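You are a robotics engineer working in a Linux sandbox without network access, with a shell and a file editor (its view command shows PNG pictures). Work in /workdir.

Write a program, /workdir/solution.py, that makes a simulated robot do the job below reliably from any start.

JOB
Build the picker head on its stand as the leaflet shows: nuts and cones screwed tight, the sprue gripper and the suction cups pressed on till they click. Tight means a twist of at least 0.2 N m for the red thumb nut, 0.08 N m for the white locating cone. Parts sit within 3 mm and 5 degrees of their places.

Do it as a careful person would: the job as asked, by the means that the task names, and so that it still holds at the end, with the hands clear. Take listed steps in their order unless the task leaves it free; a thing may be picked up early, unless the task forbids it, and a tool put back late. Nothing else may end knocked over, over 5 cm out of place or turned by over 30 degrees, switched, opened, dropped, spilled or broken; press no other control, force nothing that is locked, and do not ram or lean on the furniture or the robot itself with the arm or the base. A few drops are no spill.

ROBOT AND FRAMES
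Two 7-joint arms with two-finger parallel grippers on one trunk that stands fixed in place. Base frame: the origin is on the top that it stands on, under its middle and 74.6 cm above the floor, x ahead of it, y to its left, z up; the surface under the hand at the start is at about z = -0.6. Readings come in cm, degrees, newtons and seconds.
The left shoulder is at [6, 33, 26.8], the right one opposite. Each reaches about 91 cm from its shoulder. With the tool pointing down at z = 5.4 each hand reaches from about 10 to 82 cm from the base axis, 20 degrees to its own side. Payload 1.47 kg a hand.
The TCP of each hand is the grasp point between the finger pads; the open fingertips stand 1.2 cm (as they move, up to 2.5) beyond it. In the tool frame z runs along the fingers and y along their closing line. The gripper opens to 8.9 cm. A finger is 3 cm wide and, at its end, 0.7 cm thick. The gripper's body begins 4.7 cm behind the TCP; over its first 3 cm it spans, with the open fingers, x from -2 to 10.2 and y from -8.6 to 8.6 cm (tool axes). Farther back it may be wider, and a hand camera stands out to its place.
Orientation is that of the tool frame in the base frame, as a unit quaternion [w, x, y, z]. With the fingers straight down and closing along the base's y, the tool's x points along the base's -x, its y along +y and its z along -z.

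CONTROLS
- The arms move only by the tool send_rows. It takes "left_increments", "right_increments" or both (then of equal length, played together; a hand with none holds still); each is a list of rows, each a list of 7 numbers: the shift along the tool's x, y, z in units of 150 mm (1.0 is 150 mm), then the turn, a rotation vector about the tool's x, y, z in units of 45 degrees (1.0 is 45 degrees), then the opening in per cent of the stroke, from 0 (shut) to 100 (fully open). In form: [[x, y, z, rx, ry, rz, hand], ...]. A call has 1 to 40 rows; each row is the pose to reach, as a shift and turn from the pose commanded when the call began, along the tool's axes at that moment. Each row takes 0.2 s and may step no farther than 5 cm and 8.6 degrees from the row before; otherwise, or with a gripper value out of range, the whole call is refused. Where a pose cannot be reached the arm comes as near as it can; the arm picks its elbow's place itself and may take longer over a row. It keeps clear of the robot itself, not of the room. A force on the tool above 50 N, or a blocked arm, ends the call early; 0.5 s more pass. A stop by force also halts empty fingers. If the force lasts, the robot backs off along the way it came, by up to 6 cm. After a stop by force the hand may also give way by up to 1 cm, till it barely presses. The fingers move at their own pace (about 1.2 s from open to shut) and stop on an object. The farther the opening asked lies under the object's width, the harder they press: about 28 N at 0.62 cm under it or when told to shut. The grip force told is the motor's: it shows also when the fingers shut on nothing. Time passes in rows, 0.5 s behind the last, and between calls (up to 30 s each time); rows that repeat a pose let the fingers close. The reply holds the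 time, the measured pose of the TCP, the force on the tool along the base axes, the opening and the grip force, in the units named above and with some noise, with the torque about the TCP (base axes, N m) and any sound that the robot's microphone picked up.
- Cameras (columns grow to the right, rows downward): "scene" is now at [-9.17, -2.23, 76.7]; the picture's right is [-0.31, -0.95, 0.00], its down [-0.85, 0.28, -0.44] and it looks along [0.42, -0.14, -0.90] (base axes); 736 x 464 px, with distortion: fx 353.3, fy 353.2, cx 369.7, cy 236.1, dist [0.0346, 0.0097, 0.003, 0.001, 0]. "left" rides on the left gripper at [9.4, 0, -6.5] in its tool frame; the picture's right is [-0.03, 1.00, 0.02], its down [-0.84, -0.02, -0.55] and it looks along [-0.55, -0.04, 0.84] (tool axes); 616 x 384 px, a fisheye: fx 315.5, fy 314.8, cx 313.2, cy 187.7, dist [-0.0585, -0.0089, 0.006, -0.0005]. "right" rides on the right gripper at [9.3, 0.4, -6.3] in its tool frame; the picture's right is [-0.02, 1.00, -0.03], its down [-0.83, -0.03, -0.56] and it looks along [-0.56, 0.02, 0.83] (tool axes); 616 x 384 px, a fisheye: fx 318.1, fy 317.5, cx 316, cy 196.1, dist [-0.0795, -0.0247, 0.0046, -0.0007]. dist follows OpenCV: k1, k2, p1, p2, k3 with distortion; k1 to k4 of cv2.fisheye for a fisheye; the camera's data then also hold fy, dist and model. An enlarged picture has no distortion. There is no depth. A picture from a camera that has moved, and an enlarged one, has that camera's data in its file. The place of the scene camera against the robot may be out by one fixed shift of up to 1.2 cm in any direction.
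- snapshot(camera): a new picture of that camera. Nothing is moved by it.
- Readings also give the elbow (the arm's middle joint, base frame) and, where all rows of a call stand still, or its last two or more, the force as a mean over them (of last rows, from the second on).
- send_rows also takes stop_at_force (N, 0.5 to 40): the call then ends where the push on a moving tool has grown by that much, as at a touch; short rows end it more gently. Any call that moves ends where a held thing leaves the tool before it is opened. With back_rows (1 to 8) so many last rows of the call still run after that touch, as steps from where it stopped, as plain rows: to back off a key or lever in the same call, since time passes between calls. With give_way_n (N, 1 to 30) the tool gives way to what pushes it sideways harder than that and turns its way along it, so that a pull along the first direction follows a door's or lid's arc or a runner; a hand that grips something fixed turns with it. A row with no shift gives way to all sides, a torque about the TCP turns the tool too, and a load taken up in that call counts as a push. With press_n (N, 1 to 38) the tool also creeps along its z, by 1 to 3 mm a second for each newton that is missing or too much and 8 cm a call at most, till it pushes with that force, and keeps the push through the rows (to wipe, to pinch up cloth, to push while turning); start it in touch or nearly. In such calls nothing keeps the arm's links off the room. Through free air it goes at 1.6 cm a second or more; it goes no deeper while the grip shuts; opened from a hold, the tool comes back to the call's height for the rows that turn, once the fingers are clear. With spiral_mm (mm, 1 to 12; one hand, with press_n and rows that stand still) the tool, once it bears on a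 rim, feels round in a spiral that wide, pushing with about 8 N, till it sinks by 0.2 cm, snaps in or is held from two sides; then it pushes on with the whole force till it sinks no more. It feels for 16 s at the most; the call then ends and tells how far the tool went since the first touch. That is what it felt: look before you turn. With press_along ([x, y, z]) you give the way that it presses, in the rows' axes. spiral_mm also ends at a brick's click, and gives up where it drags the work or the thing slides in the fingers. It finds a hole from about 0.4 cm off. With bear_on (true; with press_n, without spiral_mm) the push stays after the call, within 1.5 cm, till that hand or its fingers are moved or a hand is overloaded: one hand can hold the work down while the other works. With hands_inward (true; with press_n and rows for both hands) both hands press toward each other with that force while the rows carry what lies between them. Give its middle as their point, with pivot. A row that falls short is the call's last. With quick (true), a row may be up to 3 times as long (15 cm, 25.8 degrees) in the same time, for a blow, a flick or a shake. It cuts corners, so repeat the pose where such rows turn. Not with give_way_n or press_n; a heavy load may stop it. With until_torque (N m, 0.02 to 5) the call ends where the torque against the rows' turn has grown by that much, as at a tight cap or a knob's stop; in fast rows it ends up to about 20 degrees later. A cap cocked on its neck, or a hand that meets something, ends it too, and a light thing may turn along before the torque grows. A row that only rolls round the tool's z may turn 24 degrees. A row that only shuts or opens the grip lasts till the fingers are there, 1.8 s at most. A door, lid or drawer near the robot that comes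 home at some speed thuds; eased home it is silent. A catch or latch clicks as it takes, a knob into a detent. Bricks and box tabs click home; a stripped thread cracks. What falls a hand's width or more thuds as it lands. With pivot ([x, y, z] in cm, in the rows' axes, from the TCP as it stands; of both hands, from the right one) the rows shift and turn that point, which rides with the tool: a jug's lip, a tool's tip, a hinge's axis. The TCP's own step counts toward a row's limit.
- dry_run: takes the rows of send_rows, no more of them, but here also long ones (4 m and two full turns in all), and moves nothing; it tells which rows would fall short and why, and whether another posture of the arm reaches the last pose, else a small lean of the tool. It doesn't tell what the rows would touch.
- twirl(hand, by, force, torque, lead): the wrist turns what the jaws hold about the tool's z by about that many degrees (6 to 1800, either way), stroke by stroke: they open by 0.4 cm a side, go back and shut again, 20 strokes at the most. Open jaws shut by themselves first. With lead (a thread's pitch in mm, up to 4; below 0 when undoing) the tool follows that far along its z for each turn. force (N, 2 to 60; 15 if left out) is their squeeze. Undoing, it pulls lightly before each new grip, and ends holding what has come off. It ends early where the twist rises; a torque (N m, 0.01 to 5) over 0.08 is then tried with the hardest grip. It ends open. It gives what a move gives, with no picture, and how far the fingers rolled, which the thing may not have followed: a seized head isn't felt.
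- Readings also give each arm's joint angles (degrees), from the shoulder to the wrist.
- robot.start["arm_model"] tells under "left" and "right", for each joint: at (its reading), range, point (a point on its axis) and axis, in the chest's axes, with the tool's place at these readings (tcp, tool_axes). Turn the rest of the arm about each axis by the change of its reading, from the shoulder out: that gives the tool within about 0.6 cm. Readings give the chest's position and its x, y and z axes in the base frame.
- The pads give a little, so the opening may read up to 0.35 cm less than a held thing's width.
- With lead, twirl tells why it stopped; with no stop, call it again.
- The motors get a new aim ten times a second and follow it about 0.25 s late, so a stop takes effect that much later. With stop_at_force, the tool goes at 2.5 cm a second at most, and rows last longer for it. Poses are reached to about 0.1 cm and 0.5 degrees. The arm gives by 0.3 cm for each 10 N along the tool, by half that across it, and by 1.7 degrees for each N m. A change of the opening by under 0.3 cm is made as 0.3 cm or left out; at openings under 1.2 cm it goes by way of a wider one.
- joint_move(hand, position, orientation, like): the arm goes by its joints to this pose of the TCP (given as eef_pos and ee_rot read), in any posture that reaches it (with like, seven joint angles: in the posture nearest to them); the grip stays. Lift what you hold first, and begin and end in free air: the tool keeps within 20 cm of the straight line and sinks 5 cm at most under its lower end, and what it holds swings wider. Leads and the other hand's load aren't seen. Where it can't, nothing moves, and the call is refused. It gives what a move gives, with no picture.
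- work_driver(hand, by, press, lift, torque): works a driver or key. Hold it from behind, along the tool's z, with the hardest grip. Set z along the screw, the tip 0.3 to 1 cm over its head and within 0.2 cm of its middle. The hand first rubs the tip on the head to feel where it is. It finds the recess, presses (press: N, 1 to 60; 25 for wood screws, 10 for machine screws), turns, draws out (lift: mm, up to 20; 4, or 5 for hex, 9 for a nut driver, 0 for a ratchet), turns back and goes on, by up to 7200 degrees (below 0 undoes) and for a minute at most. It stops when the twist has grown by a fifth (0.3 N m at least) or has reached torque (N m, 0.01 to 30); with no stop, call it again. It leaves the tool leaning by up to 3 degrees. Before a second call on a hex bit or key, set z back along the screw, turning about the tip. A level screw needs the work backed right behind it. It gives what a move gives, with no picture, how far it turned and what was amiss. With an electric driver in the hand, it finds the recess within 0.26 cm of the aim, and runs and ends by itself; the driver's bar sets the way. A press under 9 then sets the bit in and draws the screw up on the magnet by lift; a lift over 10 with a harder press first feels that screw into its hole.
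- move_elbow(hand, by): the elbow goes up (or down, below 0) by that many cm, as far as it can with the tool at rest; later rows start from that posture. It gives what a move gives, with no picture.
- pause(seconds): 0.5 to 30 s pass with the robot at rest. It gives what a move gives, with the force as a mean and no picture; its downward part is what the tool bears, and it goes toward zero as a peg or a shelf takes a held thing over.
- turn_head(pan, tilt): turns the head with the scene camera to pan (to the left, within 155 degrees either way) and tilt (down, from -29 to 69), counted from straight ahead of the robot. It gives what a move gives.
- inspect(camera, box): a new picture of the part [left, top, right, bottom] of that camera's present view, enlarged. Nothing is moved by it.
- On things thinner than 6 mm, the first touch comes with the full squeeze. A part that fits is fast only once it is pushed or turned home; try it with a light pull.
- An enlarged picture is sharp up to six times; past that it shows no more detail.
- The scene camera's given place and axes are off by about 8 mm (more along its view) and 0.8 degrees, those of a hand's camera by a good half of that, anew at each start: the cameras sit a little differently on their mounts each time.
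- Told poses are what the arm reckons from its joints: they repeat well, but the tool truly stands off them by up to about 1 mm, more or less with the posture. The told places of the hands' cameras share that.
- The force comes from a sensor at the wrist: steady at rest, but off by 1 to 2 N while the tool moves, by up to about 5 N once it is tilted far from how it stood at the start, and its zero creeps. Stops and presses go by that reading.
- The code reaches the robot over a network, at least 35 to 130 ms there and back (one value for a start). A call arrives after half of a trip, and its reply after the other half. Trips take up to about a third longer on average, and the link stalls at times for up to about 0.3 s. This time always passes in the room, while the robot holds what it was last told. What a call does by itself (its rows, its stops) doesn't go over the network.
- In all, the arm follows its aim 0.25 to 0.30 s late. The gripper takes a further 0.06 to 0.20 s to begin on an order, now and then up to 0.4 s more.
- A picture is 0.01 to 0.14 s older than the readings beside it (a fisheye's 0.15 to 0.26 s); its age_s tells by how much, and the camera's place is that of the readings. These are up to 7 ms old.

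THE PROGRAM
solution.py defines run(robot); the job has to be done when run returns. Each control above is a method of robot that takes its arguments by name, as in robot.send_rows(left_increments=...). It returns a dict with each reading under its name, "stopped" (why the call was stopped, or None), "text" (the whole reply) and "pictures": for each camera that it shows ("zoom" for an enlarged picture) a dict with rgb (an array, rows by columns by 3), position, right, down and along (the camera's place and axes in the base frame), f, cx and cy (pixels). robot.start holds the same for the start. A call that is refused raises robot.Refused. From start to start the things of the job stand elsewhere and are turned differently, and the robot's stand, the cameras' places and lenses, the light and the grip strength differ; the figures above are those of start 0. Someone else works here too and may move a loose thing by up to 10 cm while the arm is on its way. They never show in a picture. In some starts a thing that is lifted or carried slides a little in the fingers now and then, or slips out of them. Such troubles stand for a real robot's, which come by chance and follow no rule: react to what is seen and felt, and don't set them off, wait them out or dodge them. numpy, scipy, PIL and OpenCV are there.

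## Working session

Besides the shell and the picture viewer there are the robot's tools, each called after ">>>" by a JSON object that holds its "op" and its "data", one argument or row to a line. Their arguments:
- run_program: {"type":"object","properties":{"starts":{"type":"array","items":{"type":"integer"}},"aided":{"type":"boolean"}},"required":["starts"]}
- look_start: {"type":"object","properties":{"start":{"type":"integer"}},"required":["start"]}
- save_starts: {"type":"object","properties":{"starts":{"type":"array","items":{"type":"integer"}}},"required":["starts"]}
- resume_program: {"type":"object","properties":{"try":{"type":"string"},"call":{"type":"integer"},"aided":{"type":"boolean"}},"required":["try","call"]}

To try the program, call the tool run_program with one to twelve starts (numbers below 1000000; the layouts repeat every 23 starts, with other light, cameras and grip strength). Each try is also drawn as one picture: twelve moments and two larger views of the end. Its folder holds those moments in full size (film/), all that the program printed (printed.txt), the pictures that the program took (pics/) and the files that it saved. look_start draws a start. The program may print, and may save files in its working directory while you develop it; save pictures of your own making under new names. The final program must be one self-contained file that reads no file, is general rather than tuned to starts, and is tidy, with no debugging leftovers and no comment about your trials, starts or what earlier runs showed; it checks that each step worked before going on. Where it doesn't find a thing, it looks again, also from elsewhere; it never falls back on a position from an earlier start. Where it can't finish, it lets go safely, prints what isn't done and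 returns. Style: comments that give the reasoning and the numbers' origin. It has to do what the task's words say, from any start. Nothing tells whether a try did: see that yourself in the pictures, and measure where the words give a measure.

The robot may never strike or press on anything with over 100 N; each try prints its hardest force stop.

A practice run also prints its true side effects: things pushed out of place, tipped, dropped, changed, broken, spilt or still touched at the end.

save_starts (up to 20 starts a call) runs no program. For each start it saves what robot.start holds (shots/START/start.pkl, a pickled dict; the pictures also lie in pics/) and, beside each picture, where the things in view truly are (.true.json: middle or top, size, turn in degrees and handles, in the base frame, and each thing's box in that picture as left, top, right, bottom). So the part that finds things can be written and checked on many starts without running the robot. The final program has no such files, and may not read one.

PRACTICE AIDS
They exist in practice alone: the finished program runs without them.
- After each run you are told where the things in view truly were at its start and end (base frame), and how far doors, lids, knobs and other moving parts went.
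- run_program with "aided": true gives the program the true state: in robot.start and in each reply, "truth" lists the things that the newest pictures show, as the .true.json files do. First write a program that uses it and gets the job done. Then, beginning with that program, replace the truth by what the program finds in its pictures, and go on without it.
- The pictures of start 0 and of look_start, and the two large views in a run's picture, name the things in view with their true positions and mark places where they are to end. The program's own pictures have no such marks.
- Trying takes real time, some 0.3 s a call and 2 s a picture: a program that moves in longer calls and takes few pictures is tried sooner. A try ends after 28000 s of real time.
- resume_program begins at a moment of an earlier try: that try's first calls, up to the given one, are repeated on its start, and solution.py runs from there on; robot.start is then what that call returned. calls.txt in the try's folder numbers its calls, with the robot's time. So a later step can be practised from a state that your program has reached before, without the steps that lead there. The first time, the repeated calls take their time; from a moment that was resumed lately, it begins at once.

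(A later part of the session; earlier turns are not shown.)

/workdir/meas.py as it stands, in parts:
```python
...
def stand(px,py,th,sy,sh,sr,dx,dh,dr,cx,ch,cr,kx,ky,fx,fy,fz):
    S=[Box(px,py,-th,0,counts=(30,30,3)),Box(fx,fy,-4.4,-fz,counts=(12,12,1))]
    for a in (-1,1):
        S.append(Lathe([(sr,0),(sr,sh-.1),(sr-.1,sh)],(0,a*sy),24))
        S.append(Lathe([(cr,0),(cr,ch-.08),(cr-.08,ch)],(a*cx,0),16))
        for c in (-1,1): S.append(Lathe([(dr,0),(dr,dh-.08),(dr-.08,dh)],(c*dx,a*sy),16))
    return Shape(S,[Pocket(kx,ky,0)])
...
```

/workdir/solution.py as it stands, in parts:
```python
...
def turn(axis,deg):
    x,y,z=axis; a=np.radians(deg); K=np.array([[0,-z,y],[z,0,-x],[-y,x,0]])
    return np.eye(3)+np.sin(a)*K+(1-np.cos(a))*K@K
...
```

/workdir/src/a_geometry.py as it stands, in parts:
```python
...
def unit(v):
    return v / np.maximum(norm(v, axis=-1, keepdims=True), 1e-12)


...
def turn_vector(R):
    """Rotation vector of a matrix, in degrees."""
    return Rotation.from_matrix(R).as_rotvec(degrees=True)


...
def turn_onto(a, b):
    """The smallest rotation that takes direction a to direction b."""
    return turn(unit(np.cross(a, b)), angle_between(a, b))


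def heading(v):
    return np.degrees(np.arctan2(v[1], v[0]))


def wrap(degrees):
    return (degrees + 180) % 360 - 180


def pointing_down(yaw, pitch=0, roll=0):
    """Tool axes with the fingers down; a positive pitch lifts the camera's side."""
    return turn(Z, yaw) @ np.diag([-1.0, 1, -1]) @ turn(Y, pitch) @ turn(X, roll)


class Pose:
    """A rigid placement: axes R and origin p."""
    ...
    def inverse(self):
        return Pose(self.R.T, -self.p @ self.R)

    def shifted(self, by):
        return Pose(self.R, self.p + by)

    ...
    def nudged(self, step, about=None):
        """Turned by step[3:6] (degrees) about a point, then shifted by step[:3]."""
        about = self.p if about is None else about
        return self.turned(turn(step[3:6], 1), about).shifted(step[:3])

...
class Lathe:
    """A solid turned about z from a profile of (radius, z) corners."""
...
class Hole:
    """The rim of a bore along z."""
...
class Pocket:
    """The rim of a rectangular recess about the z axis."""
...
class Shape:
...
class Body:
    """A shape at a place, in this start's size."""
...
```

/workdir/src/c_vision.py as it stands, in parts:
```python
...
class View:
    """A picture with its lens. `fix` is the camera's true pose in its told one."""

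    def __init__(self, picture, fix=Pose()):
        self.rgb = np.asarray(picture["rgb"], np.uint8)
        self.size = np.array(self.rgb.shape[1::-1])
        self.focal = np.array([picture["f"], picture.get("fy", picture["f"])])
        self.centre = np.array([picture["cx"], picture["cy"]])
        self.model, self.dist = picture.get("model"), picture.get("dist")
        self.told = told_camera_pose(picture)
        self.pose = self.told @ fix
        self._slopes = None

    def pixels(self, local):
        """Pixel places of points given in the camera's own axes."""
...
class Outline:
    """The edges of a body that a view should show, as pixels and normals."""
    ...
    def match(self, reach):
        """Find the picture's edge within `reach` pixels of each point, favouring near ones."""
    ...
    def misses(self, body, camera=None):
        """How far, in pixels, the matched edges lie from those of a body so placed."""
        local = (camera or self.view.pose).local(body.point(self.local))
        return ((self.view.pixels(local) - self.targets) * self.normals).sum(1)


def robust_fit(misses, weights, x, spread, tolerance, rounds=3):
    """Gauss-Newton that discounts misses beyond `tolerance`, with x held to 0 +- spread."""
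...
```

View /workdir/tmp/a.png

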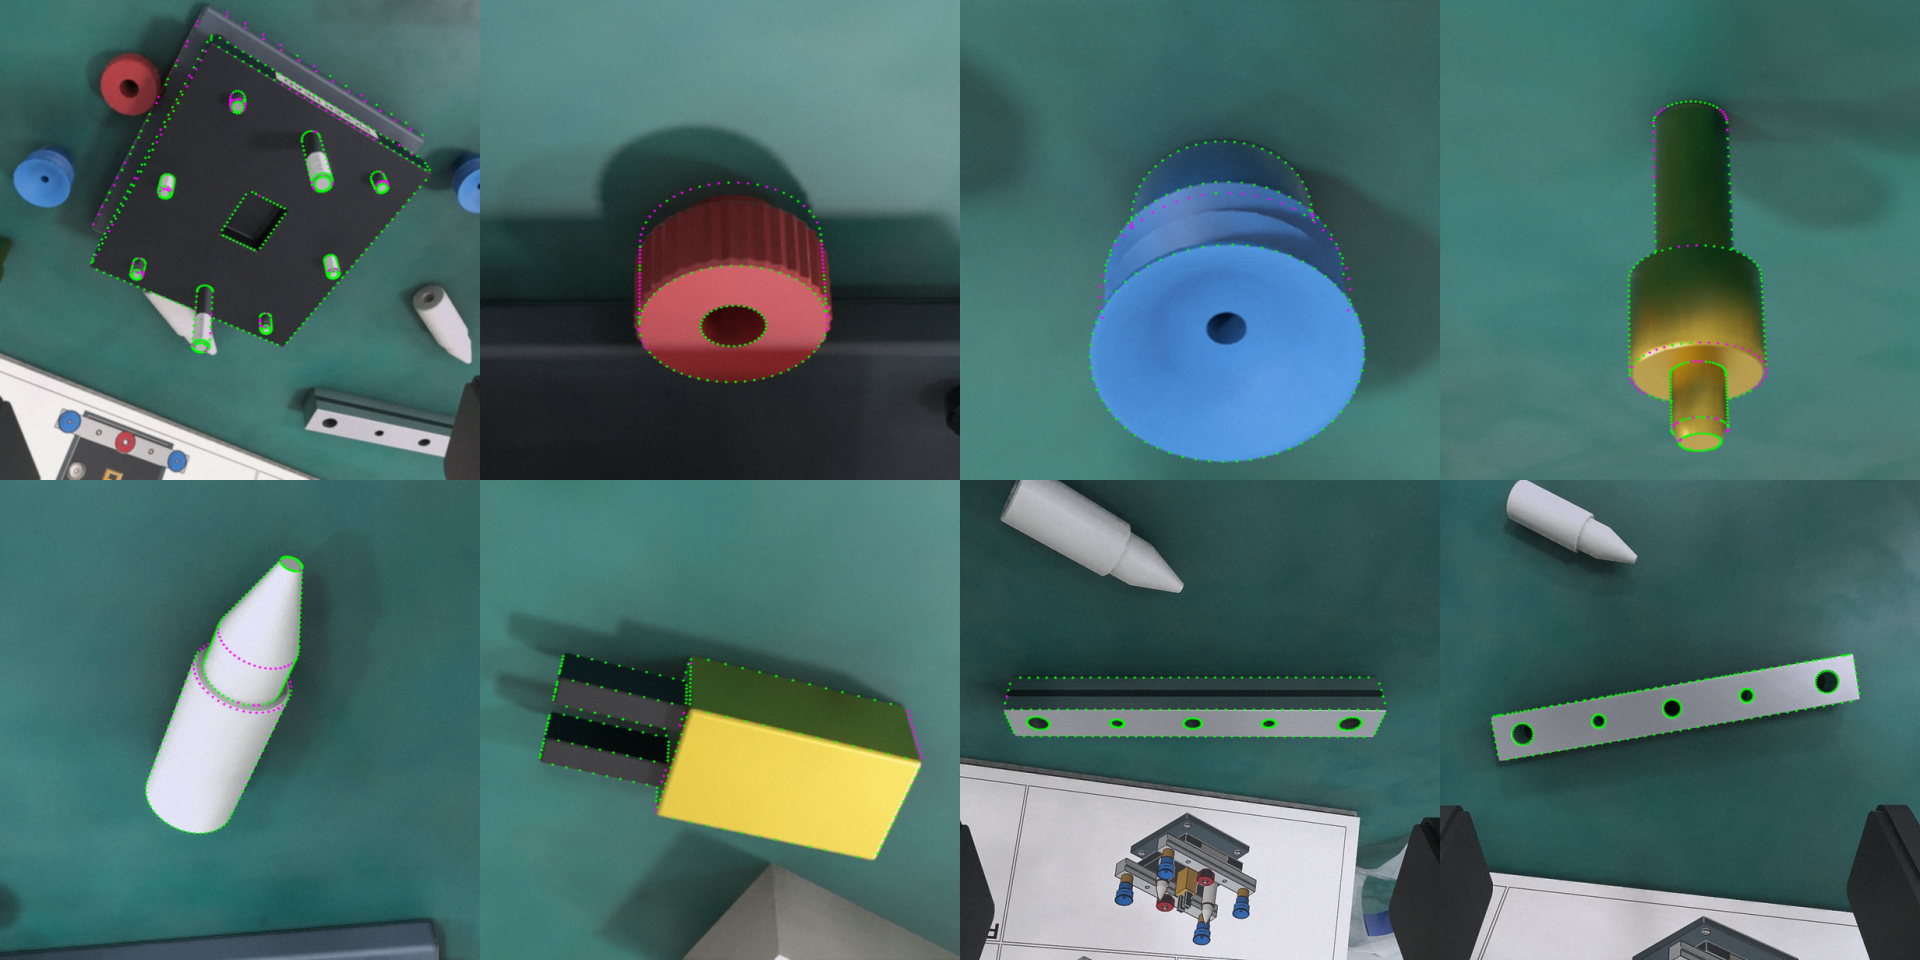

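```bash
cd /workdir
cat > src/b_shapes.py <<'E'
# --------------------------------------------------------------- the parts
# Sizes are in cm, measured from enlarged pictures. The whole kit shares one
# scale factor, which is measured on the stand.

PLATE_HEIGHT = 4.4           # the stand's plate over the bench; its top is the stand's z = 0
RAIL_Y, CONE_X, DOWEL_X, STEM_X = 4.8, 4.4, 3.6, 7.4
STUD_HEIGHT, CONE_STUD_HEIGHT, DOWEL_HEIGHT = 3.95, 1.2, 1.0
SIDES = (-1, 1)


def pin(radius, height, at, count):
    return Lathe([(radius, 0), (radius, height - 0.09), (radius - 0.09, height)], at, count, [0, 2])


PLATE = Box(11.2, 12.4, -1.4, 0, counts=(30, 30, 3))
STAND = Shape([PLATE,
               *(pin(0.39, STUD_HEIGHT, (0, s * RAIL_Y), 24) for s in SIDES),
               *(pin(0.3, CONE_STUD_HEIGHT, (s * CONE_X, 0), 16) for s in SIDES),
               *(pin(0.295, DOWEL_HEIGHT, (s * DOWEL_X, t * RAIL_Y), 16)
                 for s in SIDES for t in SIDES)],
              [Pocket(2.1, 2.7, 0)])
STAND_FOOT = Shape([Box(12.2, 13.3, -PLATE_HEIGHT, -3.6), Box(11.2, 12.4, -3.6, -1.4)])

RAIL_HOLES = [(0, 0.43), *((s * x, r) for x, r in ((DOWEL_X, 0.325), (STEM_X, 0.53)) for s in SIDES)]
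RAIL_SHAPE = Shape([Box(17.6, 2.2, 0, 2, counts=(30, 6, 4))],
                   [Hole((x, 0, z), r) for x, r in RAIL_HOLES for z in (0, 2)])
NUT_SHAPE = Shape([Lathe([(0.8, 0), (0.8, 0.4), (1.26, 0.4), (1.26, 1.6)], count=48, rims=[0, 2, 3])],
                  [Hole((0, 0, z), 0.43, 40) for z in (0, 1.6)])
CONE_SHAPE = Shape([Lathe([(1, 0), (1, 3.8), (0.8, 3.8), (0.8, 4.8), (0.2, 6.6)], count=48,
                          rims=[0, 1, 4])], [Hole((0, 0, 0), 0.33)])
SPRUE_SHAPE = Shape([Box(2, 2.6, 0, 4.6, counts=(10, 14, 20)),
                     *(Box(0.9, 0.6, 4.6, 7, (0, s * 0.7), (4, 3, 8)) for s in SIDES)])
STEM_SHAPE = Shape([Lathe([(0.5, 0), (0.5, 2.4), (0.85, 2.4), (0.85, 3.77), (0.35, 3.77),
                           (0.35, 4.5), (0.255, 4.7)], count=40, rims=[0, 2, 3, 6])])
CUP_SHAPE = Shape([Lathe([(0.95, 0), (0.95, 0.9), (1.2, 1.17), (0.97, 1.45), (1.2, 1.75),
                          (0.97, 2.0), (1.3, 2.43)], count=56, rims=[0, 2, 4, 6])])


# ---------------------------------------------------------------- the hand
# Its outline is measured from pictures that one hand took of the other.

FULL_OPENING = 8.9


def fingertip(opening):
    """The tips ride on 5.5 cm links: 1.2 cm past the TCP when open, 2.5 at most."""
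    return np.sqrt(5.5 ** 2 - (opening / 2 - 0.85) ** 2) - 2.97


def finger_shape(opening):
    tip, gap = fingertip(opening), opening / 2
    knuckle = 4.3 + 0.49 * opening + 0.7 * (opening > 1)
    pieces = [(3.1, gap, gap + 0.68, tip - 4, tip),          # pad
              (1.7, gap, gap + 1.25, tip - 4, tip - 1),      # its backing
              (2.9, gap, gap + 1.7, -4.7, tip - 4),          # hinge
              (1.4, gap, (gap + knuckle) / 2 + 0.8, -4.7, tip - 5),
              (1.4, gap, min(knuckle, 8.6), -8.5, tip - 6)]
    return Shape([Box(width, y1 - y0, z0, z1, (0, s * (y0 + y1) / 2))
                  for width, y0, y1, z0, z1 in pieces for s in SIDES])
E
cat >> src/c_vision.py <<'E'


def fit_body(views, body, spread, others=(), axes=np.eye(3), reach=0.2):
    """Move a body onto the edges in the views. `spread` tells how far it may be off, in cm
    and degrees about `axes`. Gives the body and the share of its outline that was seen."""
    def placed(x):
        return body.at(body.pose.nudged(np.r_[axes @ x[:3], axes @ x[3:]], body.middle))

    def outlines(x, reach):
        found = [Outline(view, placed(x), [*others, *view.own_bodies]) for view in views]
        return [o.match(max(reach * o.gain, 2.5)) for o in found if len(o.pixels)]

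    x = np.zeros(6)
    for r in np.geomspace(reach, 0.025, 5):
        seen = outlines(x, r)
        if not seen:
            return body, 0.0
        # Neighbouring points err alike, so each counts for a tenth of a measurement.
        x = robust_fit(lambda x: np.concatenate([o.misses(placed(x)) for o in seen]),
                       np.concatenate([o.weights for o in seen]) / 10, x, spread,
                       max(r * seen[0].gain / 2, 1.2))
    hits = [(abs(o.misses(placed(x))) < max(0.025 * o.gain, 1.2)) & (o.weights > 0) for o in seen]
    return placed(x), np.concatenate(hits).mean()
E
sed -i 's/    def __init__(self, picture, fix=Pose()):/    def __init__(self, picture, fix=Pose(), own_bodies=()):\n        self.own_bodies = own_bodies/' src/c_vision.py
cat > src/d_arm.py <<'E'
# ---------------------------------------------------------------- the arms

class Link:
    """The line to the robot; it keeps the newest readings."""

    def __init__(self, robot):
        self.robot, self.readings = robot, dict(robot.start)

    def __call__(self, control, **arguments):
        reply = getattr(self.robot, control)(**arguments)
        self.readings.update(reply)
        return reply


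class Arm:
    def __init__(self, link, name):
        self.link, self.name = link, name
        start = link.robot.start
        model, chest = start["arm_model"][name], np.array(start["chest position"])
        self.zero, self.limits = np.array(model["at"]), np.array(model["range"])
        self.points, self.axes = np.array(model["point"]) + chest, unit(np.array(model["axis"]))
        self.tool = Pose(np.array(model["tool_axes"]).T, model["tcp"] + chest)
        self.shoulder = self.points[0]
        self.opening = FULL_OPENING
        self.lens = View(start["pictures"][name])
        self.mount = self.pose.inverse() @ self.lens.told
        self.fix = Pose()

    def reading(self, what):
        return np.array(self.link.readings[f"{self.name}_{what}"], float)

    @property
    def pose(self):
        w, x, y, z = self.reading("ee_rot")
        return Pose(Rotation.from_quat([x, y, z, w]).as_matrix(), self.reading("eef_pos"))

    @property
    def joints(self):
        return self.reading("joint angles")

    @property
    def width(self):
        return float(self.reading("gripper_width"))

    def forward(self, joints):
        """The tool's pose, and a point and the direction of each joint's axis."""
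        R, shift, points, axes = np.eye(3), np.zeros(3), [], []
        for point, axis, angle in zip(self.points, self.axes, joints - self.zero):
            points.append(R @ point + shift)
            axes.append(R @ axis)
            R = R @ turn(axis, angle)
            shift = points[-1] - R @ point
        return Pose(R, shift) @ self.tool, np.array(points), np.array(axes)

    def posture(self, goal):
        """Joint angles for a pose with the elbow straight up, or None."""
        sense = np.sign(self.axes[0, 2])
        wrist = goal.p - 24.7 * goal.axis
        joints = np.array([sense * heading(wrist - self.shoulder), 0, 0, 130, 0, 50, 0])
        roll = self.forward(joints)[0].R.T @ goal.R
        joints[6] = sense * heading([roll[0, 0] + roll[1, 1], roll[1, 0] - roll[0, 1]])
        for _ in range(25):
            pose, points, axes = self.forward(joints)
            miss = np.r_[goal.p - pose.p, 20 * cv2.Rodrigues(goal.R @ pose.R.T)[0][:, 0]]
            if norm(miss) < 0.03:
                joints[6] = wrap(joints[6])
                return joints
            J = np.r_[np.cross(axes, pose.p - points).T, 20 * axes.T]
            J[:, 2] = 0
            step = np.degrees(J.T @ np.linalg.solve(J @ J.T + 0.5 * np.eye(6), miss))
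            joints += step * min(1, 30 / abs(step).max())
        return None

    def rows(self, goal, step, opening):
        by = self.pose.inverse() @ goal
        spin = turn_vector(by.R)
        count = int(np.clip(np.ceil(max(norm(by.p) / step, norm(spin) / 7)), 1, 40))
        row = np.r_[by.p / 15, spin / 45]
        percent = float(np.clip(100 * opening / FULL_OPENING, 0, 100))
        return [[*(row * (k + 1) / count).tolist(), percent] for k in range(count)]

    def send(self, rows, **options):
        return self.link("send_rows", **{f"{self.name}_increments": rows}, **options)

    def slide(self, goal, step=2.0, **options):
        """Straight to a pose, `step` cm a row."""
        return self.send(self.rows(goal, step, self.opening), **options)

    def stay(self, count=1, **options):
        return self.send([[0.0] * 6 + [100 * self.opening / FULL_OPENING]] * count, **options)

    def set_opening(self, opening):
        self.opening = float(np.clip(opening, 0, FULL_OPENING))
        return self.stay()

    def swing(self, goal, joints):
        x, y, z, w = Rotation.from_matrix(goal.R).as_quat().tolist()
        return self.link("joint_move", hand=self.name, position=goal.p.tolist(),
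                         orientation=[w, x, y, z], like=joints.tolist())

    def fingers(self):
        return Body(finger_shape(self.width), self.pose)

    def look(self, point=None, radius=None):
        """A picture from this hand, enlarged to a ball about a point if one is given."""
        if point is None:
            picture = self.link("snapshot", camera=self.name)["pictures"][self.name]
        else:
            local = (self.pose @ self.mount @ self.fix).local(point)
            half = np.clip(self.lens.focal[0] * np.arctan(radius / norm(local)), 40, 190)
            middle = np.clip(self.lens.pixels(local), half, self.lens.size - half)
            box = np.r_[middle - half, middle + half].astype(int).tolist()
            picture = self.link("inspect", camera=self.name, box=box)["pictures"]["zoom"]
        return View(picture, self.fix, [self.fingers()])
E
cat > build.sh <<'E'
#!/bin/bash
cd /workdir; python3 - "$@" <<'P'
import glob,sys
open('solution.py','w').write('\n\n\n'.join(open(f).read().strip('\n') for f in sorted(glob.glob('src/*.py'))+sys.argv[1:])+'\n')
P
python3 -m py_compile solution.py; wc -l solution.py
E
chmod +x build.sh
cat > xlib.py <<'E'
import pickle,time
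LOG=open('log.txt','w'); PICS=[]
np.set_printoptions(precision=2,suppress=True,linewidth=200)
def say(*a): print(*a,file=LOG,flush=True)
def brief(arm,r,tag=''):
    h=arm.name; t=[l for l in r['text'].split('\n') if not l.startswith(('left_','right_','chest','head','time','left joints','right joints'))]
    say(tag,r['time'],r[h+'_eef_pos'],'F',r[h+'_contact_force'],'M',r[h+'_moment'],'w',r[h+'_gripper_width'],r[h+'_grasp_force'],r['stopped'] or '',t or '')
class Lab:
    def __init__(s,robot):
        s.robot=robot
        if 'arm_model' not in robot.start or 'left' not in robot.start.get('pictures',{}):
            for h in('left','right'): robot.start.setdefault('pictures',{})[h]=robot.snapshot(camera=h)['pictures'][h]
        s.link=Link(robot); s.L=Arm(s.link,'left'); s.R=Arm(s.link,'right')
        s.L.fix=Pose().nudged(np.array([.187,.389,.10,-.226,-.212,-.181])); s.R.fix=Pose().nudged(np.array([-.167,-.506,.04,-.021,.283,.429]))
        s.k=1.003; s.tz=-.65; s.stand=Body(STAND,Pose(turn(Z,87.46),[27.8,-18.77,3.72]),s.k)
    def go(s,a,P):
        q=a.posture(P); r=a.swing(P,q)
        if r['stopped']: brief(a,r,'go')
    def look(s,a,p=None,r=None,tag='',body=None):
        s.link('pause',seconds=.5); v=a.look(p,r); pic=list(s.link.readings['pictures'].values())[0]
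        PICS.append(dict(cam=a.name,pic=pic,tag=tag,tool=(a.pose.R,a.pose.p),w=a.width,body=body and (body.pose.R,body.pose.p))); pickle.dump(PICS,open('pics.pkl','wb')); return v
    def truth(s,name,near):
        T=[t for t in s.link.readings.get('truth',[]) if name in t['name']]
        if T: t=min(T,key=lambda t:norm(np.array(t['centre'])-near)); say('  truth',t['name'],t['centre'],t['yaw'],t['tilt'],t['foot_top_z'],{k:v for k,v in t.items() if k not in('name','centre','yaw','tilt','foot_top_z','size','box')})
    def pick(s,a,body,yaw,width,tipz,squeeze=.62,dx=0):
        def grasp(b):
            R=pointing_down(yaw if yaw is not None else 0)
            if b.shape in(RAIL_SHAPE,SPRUE_SHAPE): y=heading(b.pose.R[:,0]); R=pointing_down(y if abs(wrap(y-yaw))<90 else y+180)
            return Pose(R,b.pose.p+Z*(tipz+fingertip(width))+R[:,0]*dx)
        s.go(a,grasp(body).shifted(Z*17)); a.opening=width+1.4; a.slide(grasp(body).shifted(Z*8))
        v=s.look(a,body.middle,body.radius*1.2,'pre',body)
        b,sc=fit_body([v],body,[.3,.3,.02,.01,.01,3],[s.stand]); say('fit',b.pose.p-body.pose.p,round(sc,2))
        G=grasp(b); brief(a,a.slide(G.shifted(Z*3)),'over'); brief(a,a.slide(G,.5,stop_at_force=6),'down'); say('   want',G.p)
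        brief(a,a.set_opening(width-squeeze),'shut'); hold=a.pose.inverse()@b.pose
        brief(a,a.slide(a.pose.shifted(Z*17)),'up'); return b,hold
    def inhand(s,a,b,hold):
        b=b.at(a.pose@hold); v=s.look(a,b.middle,b.radius*1.2,'held',b)
        c,sc=fit_body([v],b,[.2,.1,.2,1,5,1],[],a.pose.R); h=a.pose.inverse()@c.pose
        say('inhand',hold.p,h.p,turn_vector(h.R@hold.R.T),round(sc,2)); return h
E
cat > x1.py <<'E'
def run(robot):
    s=Lab(robot); L,R=s.L,s.R; k=s.k
    for (p,y,gy,side,py) in (([39.89,1.81],99.15,-81,-1,87.46),([12.2,-12.2],-62,118,1,87.46)):
        b,hold=s.pick(L,Body(RAIL_SHAPE,Pose(turn(Z,y),[*p,s.tz]),k),gy,2.2,.5)
        seat=s.stand.pose@Pose(p=[0,side*4.8*k,0]); T=Pose(pointing_down(py),seat.p+Z*hold.p[2])
        s.go(L,T.shifted(Z*13)); L.slide(T.shifted(Z*5.5))
        h=s.inhand(L,b,hold)
        v=s.look(L,s.stand.pose.p,9,'stand',s.stand); st,sc=fit_body([v],s.stand,[.2,.2,.2,.1,.1,.3],[b.at(L.pose@h)]); say('stand',st.pose.p-s.stand.pose.p,sc)
        seat=st.pose@Pose(p=[0,side*4.8*k,0])
        if (L.pose@h).R[:,0]@seat.R[:,0]<0: seat=seat@Pose(turn(Z,180))
        T2=seat@h.inverse(); say('T',T.p,T2.p,turn_vector(T2.R@T.R.T)); T=T2
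        brief(L,L.slide(T.shifted(Z*4.3)),'over')
        r=L.slide(T.shifted(-Z*.3),.3,stop_at_force=5); brief(L,r,'in')
        if L.pose.p[2]>T.p[2]+.2: brief(L,L.stay(2,press_n=8,spiral_mm=3),'spiral'); brief(L,L.slide(Pose(L.pose.R,[*L.pose.p[:2],T.p[2]-.3]),.3,stop_at_force=5),'in')
        brief(L,L.set_opening(3.4),'open'); L.slide(L.pose.shifted(Z*8)); s.look(L,seat.p,9,'done'); s.truth('rail',seat.p)
        L.slide(L.pose.shifted(Z*6))
    s.go(L,Pose(pointing_down(90),[25,30,25]))
    for (p,gy,side,py,dx) in (([25.67,-26.28],90,-1,90,.4),):
        b,hold=s.pick(R,Body(NUT_SHAPE,Pose(p=[*p,s.tz]),k),gy,2.55,.4,dx=dx)
        P=Pose(R.pose.R,[22,-3,R.pose.p[2]]); s.go(R,P); R.slide(P.shifted(-Z*16)); brief(R,R.slide(P.shifted(-Z*17.4),.2,stop_at_force=3),'put'); R.set_opening(4); b=b.at(R.pose@hold); R.slide(P)
        b,hold=s.pick(R,b,gy,2.55,.4)
        seat=s.stand.pose@Pose(p=[0,side*4.8*k,2*k]); T=Pose(pointing_down(py),seat.p+Z*hold.p[2])
        s.go(R,T.shifted(Z*11)); R.slide(T.shifted(Z*4))
        h=s.inhand(R,b,hold)
        rails=[Body(RAIL_SHAPE,s.stand.pose@Pose(p=[0,t*4.8*k,0]),k) for t in(-1,1)]
        v=s.look(R,s.stand.pose.p,9,'stand',s.stand); st,sc=fit_body([v],s.stand,[.2,.2,.2,.1,.1,.3],[b.at(R.pose@h),*rails]); say('stand',st.pose.p-s.stand.pose.p,sc)
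        seat=st.pose@Pose(p=[0,side*4.8*k,2*k]); T2=Pose(T.R,seat.p-T.R@h.p); say('T',T.p,T2.p); T=T2
        brief(R,R.slide(T.shifted(Z*2.4)),'over')
        brief(R,R.slide(T,.2,stop_at_force=4),'in')
        brief(R,R.stay(2,press_n=8,spiral_mm=3),'spiral')
        s.look(R,seat.p+Z*2,3,'on'); s.truth('nut',seat.p)
        for i in range(4):
            r=s.link('twirl',hand='right',by=1800,force=15,torque=.3,lead=2); brief(R,r,'twirl'); s.look(R,seat.p+Z*2,3,'on'); s.truth('nut',seat.p)
E
./build.sh xlib.py x1.py
```

```text
655 solution.py
```

>>> {"op": "run_program", "data": {
  "starts": [0],
  "aided": true
}}

```text
start 0: the program ran to its end; ended at 320 s after 87 calls; force stops 1, the hardest at 68 N; side effects: the hand isn't clear of ph rail1; picture: runs/005_start0/film.png
truly, at the start (base frame, cm): aluminium rail middle [12.2, -12.2, 0.4], turned -62.0 degrees; aluminium rail middle [39.9, 1.8, 0.4], turned 99.0 degrees; brass cup stem middle [44.2, -32.7, 1.7], turned 104.0 degrees; brass cup stem middle [25.2, -52.1, 1.7], turned -31.0 degrees; brass cup stem middle [26.0, -38.4, 1.7], turned 128.0 degrees; brass cup stem middle [38.0, -29.2, 1.7], turned 24.0 degrees; red thumb nut middle [25.7, -26.3, 0.2], turned 30.0 degrees; white locating cone middle [37.6, -18.0, 0.4], turned 56.0 degrees; red thumb nut middle [16.0, -46.4, 0.2], turned 168.0 degrees; white locating cone middle [31.0, -2.9, 0.4], turned 62.0 degrees; blue suction cup middle [22.6, 14.0, 0.6], turned 105.0 degrees; blue suction cup middle [31.7, -28.3, 0.6], turned 29.0 degrees; blue suction cup middle [21.8, -8.9, 0.6], turned -5.0 degrees; blue suction cup middle [29.4, -42.8, 0.6], turned -91.0 degrees; sprue gripper middle [37.3, -56.9, 0.4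], turned -48.0 degrees; leaflet middle [58.9, -7.8, 13.4], turned -96.0 degrees
truly, at the end (base frame, cm): aluminium rail middle [23.0, -18.6, 4.8], turned -92.0 degrees; aluminium rail middle [32.6, -19.0, 4.8], turned -92.0 degrees; brass cup stem middle [44.2, -32.7, 1.7], turned 104.0 degrees; brass cup stem middle [25.2, -52.1, 1.7], turned -31.0 degrees; brass cup stem middle [26.0, -38.4, 1.7], turned 128.0 degrees; brass cup stem middle [38.0, -29.2, 1.7], turned 24.0 degrees; red thumb nut middle [25.7, -26.3, 0.2], turned 30.0 degrees; white locating cone middle [37.6, -18.0, 0.4], turned 56.0 degrees; red thumb nut middle [16.0, -46.4, 0.2], turned 168.0 degrees; white locating cone middle [31.0, -2.9, 0.4], turned 62.0 degrees; blue suction cup middle [22.6, 14.0, 0.6], turned 105.0 degrees; blue suction cup middle [31.7, -28.3, 0.6], turned 29.0 degrees; blue suction cup middle [21.8, -8.9, 0.6], turned -5.0 degrees; blue suction cup middle [29.4, -42.8, 0.6], turned -91.0 degrees; sprue gripper middle [37.3, -56.9, 0.4], turned -48.0 degrees; stem rack middle [36.9, -44.3, 0.8], turned -66.0 degrees
```

```bash
cd /workdir; D=$(ls -d runs/* | tail -1); cat $D/log.txt
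```

```text
fit [ 0.03  0.01 -0.  ] 0.83
over 10.4 [39.9, 1.78, 5.32] F [0.0, 0.0, 0.2] M [0.01, -0.01, 0.01] w 3.57 0.1  
down 12.2 [39.85, 1.84, 2.37] F [-0.1, -0.1, 0.2] M [0.02, -0.01, 0.01] w 3.57 0.0  
   want [39.92  1.82  2.37]
shut 14.2 [39.9, 1.8, 2.41] F [0.0, -0.3, 0.2] M [-0.13, -0.02, -0.02] w 2.21 27.5  
up 16.7 [39.94, 1.83, 19.34] F [-0.3, 0.1, -2.0] M [0.01, -0.05, 0.01] w 2.21 27.7  
inhand [0.01 0.02 3.06] [-0.06  0.08  3.2 ] [0.09 0.04 0.22] 0.97
stand [-0.07  0.03 -0.1 ] 0.9415384615384615
T [ 32.61 -18.98   6.78] [ 32.62 -19.01   6.82] [-0.11  0.09  0.25]
over 25.7 [32.6, -19.12, 11.09] F [0.0, 0.2, -1.8] M [-0.02, 0.01, 0.01] w 2.21 27.5  
in 29.8 [32.61, -19.01, 6.84] F [-0.3, -0.8, -1.5] M [-0.05, -0.03, 0.0] w 2.21 27.4 stopped in row 16 (left hand): the force on the tool changed by as much as was asked; the commanded pose now lies on the row's line, as far along as the tool got ["stopped in row 16 (left hand): the force on the tool changed by as much as was asked; the commanded pose now lies on the row's line, as far along as the tool got"]
open 31.1 [32.61, -19.01, 6.84] F [-0.1, -0.1, 0.3] M [0.02, -0.01, 0.0] w 3.4 0.0  
  truth aluminium rail [32.6, -19.0, 4.8] -92.0 0 [3.8, 5.8] {}
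fit [-0.05 -0.03 -0.01] 0.86
over 41.1 [12.14, -12.22, 5.33] F [-0.2, -0.4, 0.3] M [0.05, -0.04, 0.01] w 3.67 0.0  
down 43.0 [12.12, -12.21, 2.42] F [0.1, 0.1, 0.4] M [-0.01, 0.02, 0.0] w 3.67 0.1  
   want [ 12.15 -12.23   2.37]
shut 45.0 [12.15, -12.18, 2.43] F [-0.2, 1.0, 1.5] M [0.04, 0.01, 0.02] w 2.21 27.5  
up 47.4 [12.18, -12.19, 19.41] F [0.2, 0.2, -1.9] M [-0.03, 0.02, 0.0] w 2.21 27.7  
inhand [0.04 0.01 3.09] [-0.04  0.06  3.19] [0.1  0.   0.16] 0.99
stand [-0.04 -0.03 -0.1 ] 0.5825545171339563
T [ 22.99 -18.56   6.81] [ 23.02 -18.62   6.8 ] [-0.1   0.3   0.12]
over 53.9 [22.97, -18.62, 11.12] F [0.1, 0.0, -1.4] M [-0.01, 0.01, 0.0] w 2.21 27.7  
in 58.1 [23.03, -18.63, 6.84] F [0.1, 0.0, -1.5] M [0.02, 0.02, 0.0] w 2.21 27.6 stopped in row 16 (left hand): the force on the tool changed by as much as was asked; the commanded pose now lies on the row's line, as far along as the tool got ["stopped in row 16 (left hand): the force on the tool changed by as much as was asked; the commanded pose now lies on the row's line, as far along as the tool got"]
open 59.3 [23.03, -18.64, 6.84] F [0.1, -0.1, 0.5] M [0.03, 0.02, 0.0] w 3.4 0.1  
  truth aluminium rail [23.0, -18.7, 4.8] -92.0 0 [3.8, 5.8] {}
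fit [-0.03 -0.01 -0.  ] 0.5
over 72.9 [26.19, -26.73, 8.1] F [-2.1, 0.3, 4.2] M [0.04, 0.16, 0.02] w 3.97 1.7 stopped in row 3 (right hand): the force on the tool passed its limit at 68 N (the readings are from after the stop); the commanded pose is now the measured one ['stops so far: 1, the hardest at 68 N', 'stopped in row 3 (right hand): the force on the tool passed its limit at 68 N (the readings are from after the stop); the commanded pose is now the measured one']
down 74.8 [26.2, -26.68, 8.19] F [0.1, -1.0, 1.8] M [-0.03, 0.1, 0.03] w 3.97 0.4 stopped in row 2 (right hand): the force on the tool changed by as much as was asked; the commanded pose now lies on the row's line, as far along as the tool got ['stops so far: 1, the hardest at 68 N', "stopped in row 2 (right hand): the force on the tool changed by as much as was asked; the commanded pose now lies on the row's line, as far along as the tool got"]
   want [ 25.64 -26.69   2.26]
shut 76.0 [26.19, -26.68, 8.17] F [0.0, -0.3, -0.6] M [0.04, 0.0, 0.0] w 1.89 0.0  ['stops so far: 1, the hardest at 68 N']
up 78.5 [26.13, -26.74, 25.14] F [0.0, -0.2, -0.6] M [0.02, -0.01, 0.0] w 1.89 0.2  ['stops so far: 1, the hardest at 68 N']
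put 85.9 [21.96, -2.92, 7.83] F [0.1, 0.0, -0.2] M [-0.01, 0.0, 0.0] w 1.89 0.1  ['stops so far: 1, the hardest at 68 N']
fit [ 0.01  0.   -0.  ] 0.0
over 94.8 [21.44, -2.48, 4.9] F [0.1, -0.4, -0.6] M [0.05, 0.01, 0.02] w 3.97 0.1  ['stops so far: 1, the hardest at 68 N']
down 96.6 [21.42, -2.52, 1.88] F [0.0, 0.0, -0.8] M [0.0, 0.0, 0.01] w 3.97 0.0  ['stops so far: 1, the hardest at 68 N']
   want [21.43 -2.51  1.92]
shut 98.0 [21.41, -2.52, 1.89] F [0.1, -0.3, -0.5] M [0.04, 0.02, 0.01] w 1.89 0.0  ['stops so far: 1, the hardest at 68 N']
up 100.4 [21.35, -2.56, 18.96] F [0.3, -0.2, -0.4] M [0.02, 0.04, -0.01] w 1.89 0.0  ['stops so far: 1, the hardest at 68 N']
inhand [-0.01 -0.03  2.88] [-0.03 -0.05  2.88] [-0.19  1.16  0.  ] 0.19
stand [-0.04  0.08 -0.11] 0.8062015503875969
T [ 32.61 -18.98   8.61] [ 32.52 -18.93   8.5 ]
over 107.0 [32.43, -18.99, 10.86] F [-0.7, -0.6, -0.5] M [0.08, -0.09, 0.0] w 1.89 0.1  ['stops so far: 1, the hardest at 68 N']
in 110.0 [32.58, -18.92, 8.53] F [-0.2, -0.1, -0.5] M [0.01, -0.03, 0.01] w 1.89 0.1  ['stops so far: 1, the hardest at 68 N']
spiral 127.2 [32.38, -18.96, 8.31] F [2.0, -3.5, 7.6] M [-0.1, -0.14, -0.03] w 1.91 1.4  ['the right tool went since the first touch: [-0.27, -0.06, -0.01]', 'stops so far: 1, the hardest at 68 N']
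  truth red thumb nut [25.7, -26.3, 0.2] 30.0 0 [-0.6, 1.0] {}
twirl 198.8 [32.62, -19.03, 8.44] F [-0.2, -0.3, -0.4] M [0.04, -0.03, 0.01] w 1.41 0.0  ['stops so far: 1, the hardest at 68 N', 'fingers rolled: 980.0', 'strokes: 6']
  truth red thumb nut [25.7, -26.3, 0.2] 30.0 0 [-0.6, 1.0] {}
twirl 235.8 [32.61, -18.97, 8.49] F [-0.1, -0.2, -0.7] M [0.02, -0.02, 0.01] w 1.45 0.0 the twist at the wrist rose to the torque asked for ['stops so far: 1, the hardest at 68 N', 'fingers rolled: 183.0', 'strokes: 4', 'stopped: the twist at the wrist rose to the torque asked for']
  truth red thumb nut [25.7, -26.3, 0.2] 30.0 0 [-0.6, 1.0] {}
twirl 266.7 [32.63, -18.98, 8.51] F [-0.2, 0.0, -0.5] M [-0.01, -0.04, 0.0] w 1.45 0.2 it turns too hard, or the strokes slip, at about 0.25 N m ['stops so far: 1, the hardest at 68 N', 'fingers rolled: 173.0', 'strokes: 4', 'stopped: it turns too hard, or the strokes slip, at about 0.25 N m']
  truth red thumb nut [25.7, -26.3, 0.2] 30.0 0 [-0.6, 1.0] {}
twirl 318.4 [32.55, -18.96, 8.53] F [-0.1, 0.0, -0.7] M [0.0, -0.01, 0.0] w 1.45 0.0 it turns too hard, or the strokes slip, at about 0.24 N m ['stops so far: 1, the hardest at 68 N', 'fingers rolled: 323.0', 'strokes: 7', 'stopped: it turns too hard, or the strokes slip, at about 0.24 N m']
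  truth red thumb nut [25.7, -26.3, 0.2] 30.0 0 [-0.6, 1.0] {}
```

```bash
cd /workdir
sed -i 's/\[.187,.389,.10/[.187,.389,-.03/; s/\[-.167,-.506,.04/[-.167,-.506,-.08/; s/s.tz=-.65/s.tz=-.63/; s/-18.77,3.72/-18.77,3.78/' xlib.py
sed -i "s/'left joints','right joints'))\]/'left joints','right joints','stopped','stops so'))]/; s/r\['stopped'\] or ''/(r['stopped'] or '').split('; the commanded')[0]/" xlib.py
cat >> xlib.py <<'E'
    def put(s,a,b,hold,pose,width,lift=16):
        T=pose@hold.inverse(); s.go(a,T.shifted(Z*16)); a.slide(T.shifted(Z*3)); h=s.inhand(a,b,hold); T=pose@h.inverse(); a.slide(T.shifted(Z*.6))
        brief(a,a.slide(T.shifted(-Z*.4),.15,stop_at_force=3),'put'); say('   want',T.p); b=b.at(a.pose@h); a.set_opening(width+1.4); a.slide(a.pose.shifted(-a.pose.axis*4),1); a.slide(a.pose.shifted(Z*lift)); return b.at(Pose(turn_onto(b.pose.axis,Z)@b.pose.R,[*b.pose.p[:2],s.tz]))
    def lying(s,a,b,width,gz):
        R=pointing_down(heading(b.pose.axis)+180,-27)
        def grasp(b): R=pointing_down(heading(b.pose.axis)+180,-27); return Pose(R,b.point([0,0,gz])-R@[.6,0,fingertip(width)-.45])
        s.go(a,grasp(b).shifted(Z*17)); a.opening=width+1.4; a.slide(grasp(b).shifted(Z*8))
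        v=s.look(a,b.middle,b.radius*1.2,'pre',b); c,sc=fit_body([v],b,[.3,.3,.02,.01,.01,3],[s.stand]); say('fit',c.pose.p-b.pose.p,round(sc,2)); G=grasp(c)
        brief(a,a.slide(G,.5,stop_at_force=6),'down'); brief(a,a.set_opening(width-.62),'shut'); hold=a.pose.inverse()@c.pose; a.slide(a.pose.shifted(Z*17)); return c,hold
    def align(s,a,b,hold,local,yaw,gap,built,ref=None):
        seat=s.stand.pose@Pose(p=np.array(local)*s.k); R=pointing_down(yaw); T=Pose(R,seat.p-R@hold.p)
        s.go(a,Pose(R,[*T.p[:2],21])); a.slide(T.shifted(Z*(gap+2.5)),1.5)
        h=s.inhand(a,b,hold); ref=ref or s.stand
        v=s.look(a,ref.middle,ref.radius*1.1,'ref',ref); st,sc=fit_body([v],ref,[.2,.2,.1,.1,.1,.3],[b.at(a.pose@h),*[x for x in built if x is not ref]]); say('ref',st.pose.p-ref.pose.p,round(sc,2))
        T=Pose(R,seat.p+st.pose.p-ref.pose.p-R@h.p); say('T',T.p)
        for i in range(2): brief(a,a.slide(T.shifted(Z*(gap+.3)),.5),'over')
        return T,seat
E
cat > x1.py <<'E'
def run(robot):
    s=Lab(robot); L,R=s.L,s.R; k=s.k; built=[]
    s.go(L,Pose(pointing_down(-90),[25,30,25]))
    b,hold=s.pick(R,Body(NUT_SHAPE,Pose(p=[25.67,-26.28,s.tz]),k),88,2.55,.4,dx=.4)
    nut=s.put(R,b,hold,Pose(p=[23,-2,s.tz]),2.6)
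    s.go(R,Pose(pointing_down(0),[20,-62,25]))
    for (p,y,gy,side,py) in (([39.89,1.81],99.15,-81,-1,87.46),([12.2,-12.2],-62,118,1,87.46)):
        b,hold=s.pick(L,Body(RAIL_SHAPE,Pose(turn(Z,y),[*p,s.tz]),k),gy,2.2,.5)
        T,seat=s.align(L,b,hold,[0,side*4.8,0],py,3.95,built)
        brief(L,L.slide(T.shifted(-Z*.3),.3,stop_at_force=5),'in'); L.set_opening(3.4); L.slide(L.pose.shifted(Z*14)); built.append(Body(RAIL_SHAPE,seat,k))
    b,hold=s.pick(L,nut,90,2.55,.4)
    T,seat=s.align(L,b,hold,[0,-4.8,2],90,1.95,built)
    brief(L,L.slide(T,.2,stop_at_force=4),'in')
    s.look(L,seat.p+Z*2,3,'on'); s.truth('nut',seat.p)
    for i in range(4):
        r=s.link('twirl',hand='left',by=1800,force=15,torque=.3,lead=2); brief(L,r,'twirl'); s.look(L,seat.p+Z*2,3,'on'); s.truth('nut',seat.p)
        if r['stopped']: break
    L.set_opening(4); L.slide(L.pose.shifted(Z*12)); built.append(Body(NUT_SHAPE,seat,k))
    a=np.array([.472,.882,0]); b,hold=s.lying(L,Body(CONE_SHAPE,Pose(np.c_[Z,np.cross(a,Z),a],[29.48,-5.77,s.tz+k]),k),2,2.6)
    Rp=pointing_down(-60,63); b=s.put(L,b,hold,Pose(Rp@hold.R,[35,0,s.tz]),2)
    b,hold=s.pick(L,b,90,2,2.3); s.truth('cone',b.pose.p)
    T,seat=s.align(L,b,hold,[4.4,0,0],-92,1.2,built)
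    brief(L,L.slide(T,.2,stop_at_force=4),'in')
    s.look(L,seat.p+Z*2,4,'on'); s.truth('cone',seat.p)
    for i in range(4):
        r=s.link('twirl',hand='left',by=1800,force=15,torque=.14,lead=2); brief(L,r,'twirl'); s.look(L,seat.p+Z*2,4,'on'); s.truth('cone',seat.p)
        if r['stopped']: break
    L.set_opening(3); L.slide(L.pose.shifted(Z*12))
E
./build.sh xlib.py x1.py
```

```text
667 solution.py
```

>>> {"op": "run_program", "data": {
  "starts": [0],
  "aided": true
}}

```text
start 0: the program crashed; ended at 282 s after 91 calls; force stops 0; side effects: ph cone1 is still touched; picture: runs/006_start0/film.png
truly, at the start (base frame, cm): aluminium rail middle [12.2, -12.2, 0.4], turned -62.0 degrees; aluminium rail middle [39.9, 1.8, 0.4], turned 99.0 degrees; brass cup stem middle [44.2, -32.7, 1.7], turned 104.0 degrees; brass cup stem middle [25.2, -52.1, 1.7], turned -31.0 degrees; brass cup stem middle [26.0, -38.4, 1.7], turned 128.0 degrees; brass cup stem middle [38.0, -29.2, 1.7], turned 24.0 degrees; red thumb nut middle [25.7, -26.3, 0.2], turned 30.0 degrees; white locating cone middle [37.6, -18.0, 0.4], turned 56.0 degrees; red thumb nut middle [16.0, -46.4, 0.2], turned 168.0 degrees; white locating cone middle [31.0, -2.9, 0.4], turned 62.0 degrees; blue suction cup middle [22.6, 14.0, 0.6], turned 105.0 degrees; blue suction cup middle [31.7, -28.3, 0.6], turned 29.0 degrees; blue suction cup middle [21.8, -8.9, 0.6], turned -5.0 degrees; blue suction cup middle [29.4, -42.8, 0.6], turned -91.0 degrees; sprue gripper middle [37.3, -56.9, 0.4], turned -48.0 degrees; leaflet middle [58.9, -7.8, 13.4], turned -96.0 degrees
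truly, at the end (base frame, cm): aluminium rail middle [23.0, -18.7, 6.8], turned -93.0 degrees; aluminium rail middle [32.6, -19.1, 4.8], turned -92.0 degrees; brass cup stem middle [44.2, -32.7, 1.7], turned 104.0 degrees; brass cup stem middle [25.2, -52.1, 1.7], turned -31.0 degrees; brass cup stem middle [26.0, -38.4, 1.7], turned 128.0 degrees; brass cup stem middle [38.0, -29.2, 1.7], turned 24.0 degrees; red thumb nut middle [32.6, -19.0, 6.6], turned -117.0 degrees; white locating cone middle [37.6, -18.0, 0.4], turned 56.0 degrees; red thumb nut middle [16.0, -46.4, 0.2], turned 168.0 degrees; white locating cone middle [31.1, -2.9, 17.3], turned -28.0 degrees; blue suction cup middle [22.6, 14.0, 0.6], turned 105.0 degrees; blue suction cup middle [31.7, -28.3, 0.6], turned 29.0 degrees; blue suction cup middle [21.8, -8.9, 0.6], turned -5.0 degrees; blue suction cup middle [29.4, -42.8, 0.6], turned -91.0 degrees; sprue gripper middle [37.3, -56.9, 0.4], turned -48.0 degrees; leaflet middle [58.9, -7.8, 13.4], turned -96.0 degrees
Traceback (most recent call last):
  File "solution.py", line 659, in run
    Rp=pointing_down(-60,63); b=s.put(L,b,hold,Pose(Rp@hold.R,[35,0,s.tz]),2)
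                                ~~~~~^^^^^^^^^^^^^^^^^^^^^^^^^^^^^^^^^^^^^^^^
  File "solution.py", line 622, in put
    T=pose@hold.inverse(); s.go(a,T.shifted(Z*16)); a.slide(T.shifted(Z*3)); h=s.inhand(a,b,hold); T=pose@h.inverse(); a.slide(T.shifted(Z*.6))
                           ~~~~^^^^^^^^^^^^^^^^^^^
  File "solution.py", line 598, in go
    q=a.posture(P); r=a.swing(P,q)
                      ~~~~~~~^^^^^
  File "solution.py", line 564, in swing
    orientation=[w, x, y, z], like=joints.tolist())
                                   ^^^^^^^^^^^^^
AttributeError: 'NoneType' object has no attribute 'tolist'
```

```bash
cd /workdir; D=$(ls -d runs/* | tail -1); cat $D/log.txt | grep -v '^up\|^shut' | cut -c1-250
```

```text
fit [-0.05 -0.   -0.  ] 0.8
over 12.4 [25.64, -26.71, 5.24] F [-0.4, 0.0, -0.1] M [0.01, -0.06, 0.01] w 3.93 0.0  
down 14.6 [25.57, -26.71, 2.25] F [0.0, -0.1, -0.2] M [0.02, 0.0, 0.01] w 3.93 0.0  
   want [ 25.61 -26.68   2.28]
inhand [-0.39  0.02  2.96] [-0.38  0.05  3.04] [-0.33  0.76  0.  ] 0.81
put 27.1 [23.06, -2.42, 2.35] F [-0.3, 0.5, 0.1] M [-0.08, -0.04, 0.01] w 2.6 27.0 stopped in row 6 (right hand): the force on the tool changed by as much as was asked 
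   want [23.01 -2.43  2.4 ]
fit [ 0.04  0.04 -0.  ] 0.97
over 41.5 [39.99, 1.82, 5.35] F [-0.1, 0.4, 0.3] M [-0.06, -0.03, 0.0] w 3.59 0.1  
down 43.5 [39.93, 1.83, 2.42] F [-0.1, -0.1, 0.2] M [0.03, 0.02, 0.01] w 3.59 0.1  
   want [39.93  1.85  2.39]
inhand [-0.    0.04  3.08] [-0.04  0.06  3.11] [ 0.   -0.13  0.23] 0.99
ref [-0.05 -0.07 -0.06] 0.95
T [ 32.62 -19.09   6.83]
over 58.2 [32.63, -19.06, 11.09] F [-0.1, 0.2, -1.5] M [-0.02, -0.01, 0.0] w 2.21 27.5  
over 59.0 [32.65, -19.06, 11.11] F [-0.1, 0.0, -1.8] M [0.0, -0.01, 0.0] w 2.21 27.6  
in 63.0 [32.58, -19.12, 6.88] F [-0.1, -0.1, -1.5] M [0.02, -0.01, 0.0] w 2.21 27.8 stopped in row 16 (left hand): the force on the tool changed by as much as was asked 
fit [-0.04 -0.08 -0.01] 0.98
over 72.2 [12.16, -12.3, 5.32] F [-0.2, -0.2, 0.1] M [0.03, -0.01, 0.0] w 3.67 0.0  
down 74.1 [12.2, -12.31, 2.42] F [-0.1, 0.0, 0.4] M [0.01, -0.01, 0.0] w 3.67 0.1  
   want [ 12.16 -12.28   2.39]
inhand [-0.07  0.02  3.07] [-0.07  0.07  3.13] [ 0.14 -0.1   0.03] 0.99
ref [-0.04 -0.1  -0.04] 0.95
T [ 23.01 -18.73   6.87]
over 86.1 [23.07, -18.76, 11.11] F [0.1, 0.0, -1.5] M [0.0, 0.02, -0.01] w 2.21 27.8  
over 87.0 [22.97, -18.67, 11.13] F [0.0, 0.1, -1.6] M [-0.01, 0.01, -0.01] w 2.21 27.7  
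in 89.7 [23.0, -18.76, 8.84] F [-0.1, -0.1, -1.5] M [0.03, 0.01, -0.02] w 2.21 27.4 stopped in row 11 (left hand): the force on the tool changed by as much as was asked 
fit [-0.03 -0.05 -0.  ] 0.74
over 98.7 [22.96, -1.94, 5.31] F [0.1, 0.0, 0.5] M [0.0, 0.01, -0.01] w 3.99 0.1  
down 100.8 [23.09, -2.05, 2.23] F [-0.1, 0.1, 0.4] M [0.0, -0.02, -0.01] w 3.99 0.0  
   want [23.   -2.03  2.28]
inhand [-0.02  0.1   2.87] [-0.02  0.06  2.89] [ 0.04  1.04 -0.  ] 0.84
ref [-0.03 -0.05 -0.04] 0.84
T [ 32.64 -19.05   8.64]
over 113.0 [32.7, -18.97, 10.85] F [-0.3, 0.0, 0.2] M [0.0, -0.04, 0.0] w 2.6 27.2  
over 113.9 [32.57, -19.07, 10.87] F [-0.3, 0.0, 0.4] M [0.0, -0.04, 0.0] w 2.6 27.1  
in 116.7 [32.63, -19.09, 9.37] F [0.0, -0.3, 0.6] M [0.02, 0.01, 0.0] w 2.6 27.4 stopped in row 11 (left hand): the force on the tool changed by as much as was asked 
  truth red thumb nut [32.6, -19.0, 7.3] 30.0 0 [6.4, 8.1] {}
twirl 181.7 [32.63, -19.05, 9.09] F [0.0, -0.1, 0.2] M [0.03, 0.0, 0.0] w 3.89 0.0  ['fingers rolled: 1060.0', 'strokes: 7']
  truth red thumb nut [32.6, -19.0, 6.9] 48.0 0 [6.1, 7.7] {}
twirl 262.0 [32.58, -19.01, 8.87] F [-0.2, 0.0, 0.3] M [0.02, -0.04, -0.02] w 3.93 0.0 the twist at the wrist rose to the torque asked for ['fingers rolled: 864.0', 'strokes: 8']
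  truth red thumb nut [32.6, -19.0, 6.6] -117.0 0 [5.8, 7.4] {}
fit [ 0.05 -0.04 -0.  ] 0.8
down 277.6 [30.92, -3.17, 2.55] F [0.0, -0.2, 0.3] M [0.04, -0.02, 0.0] w 3.4 0.1  
```

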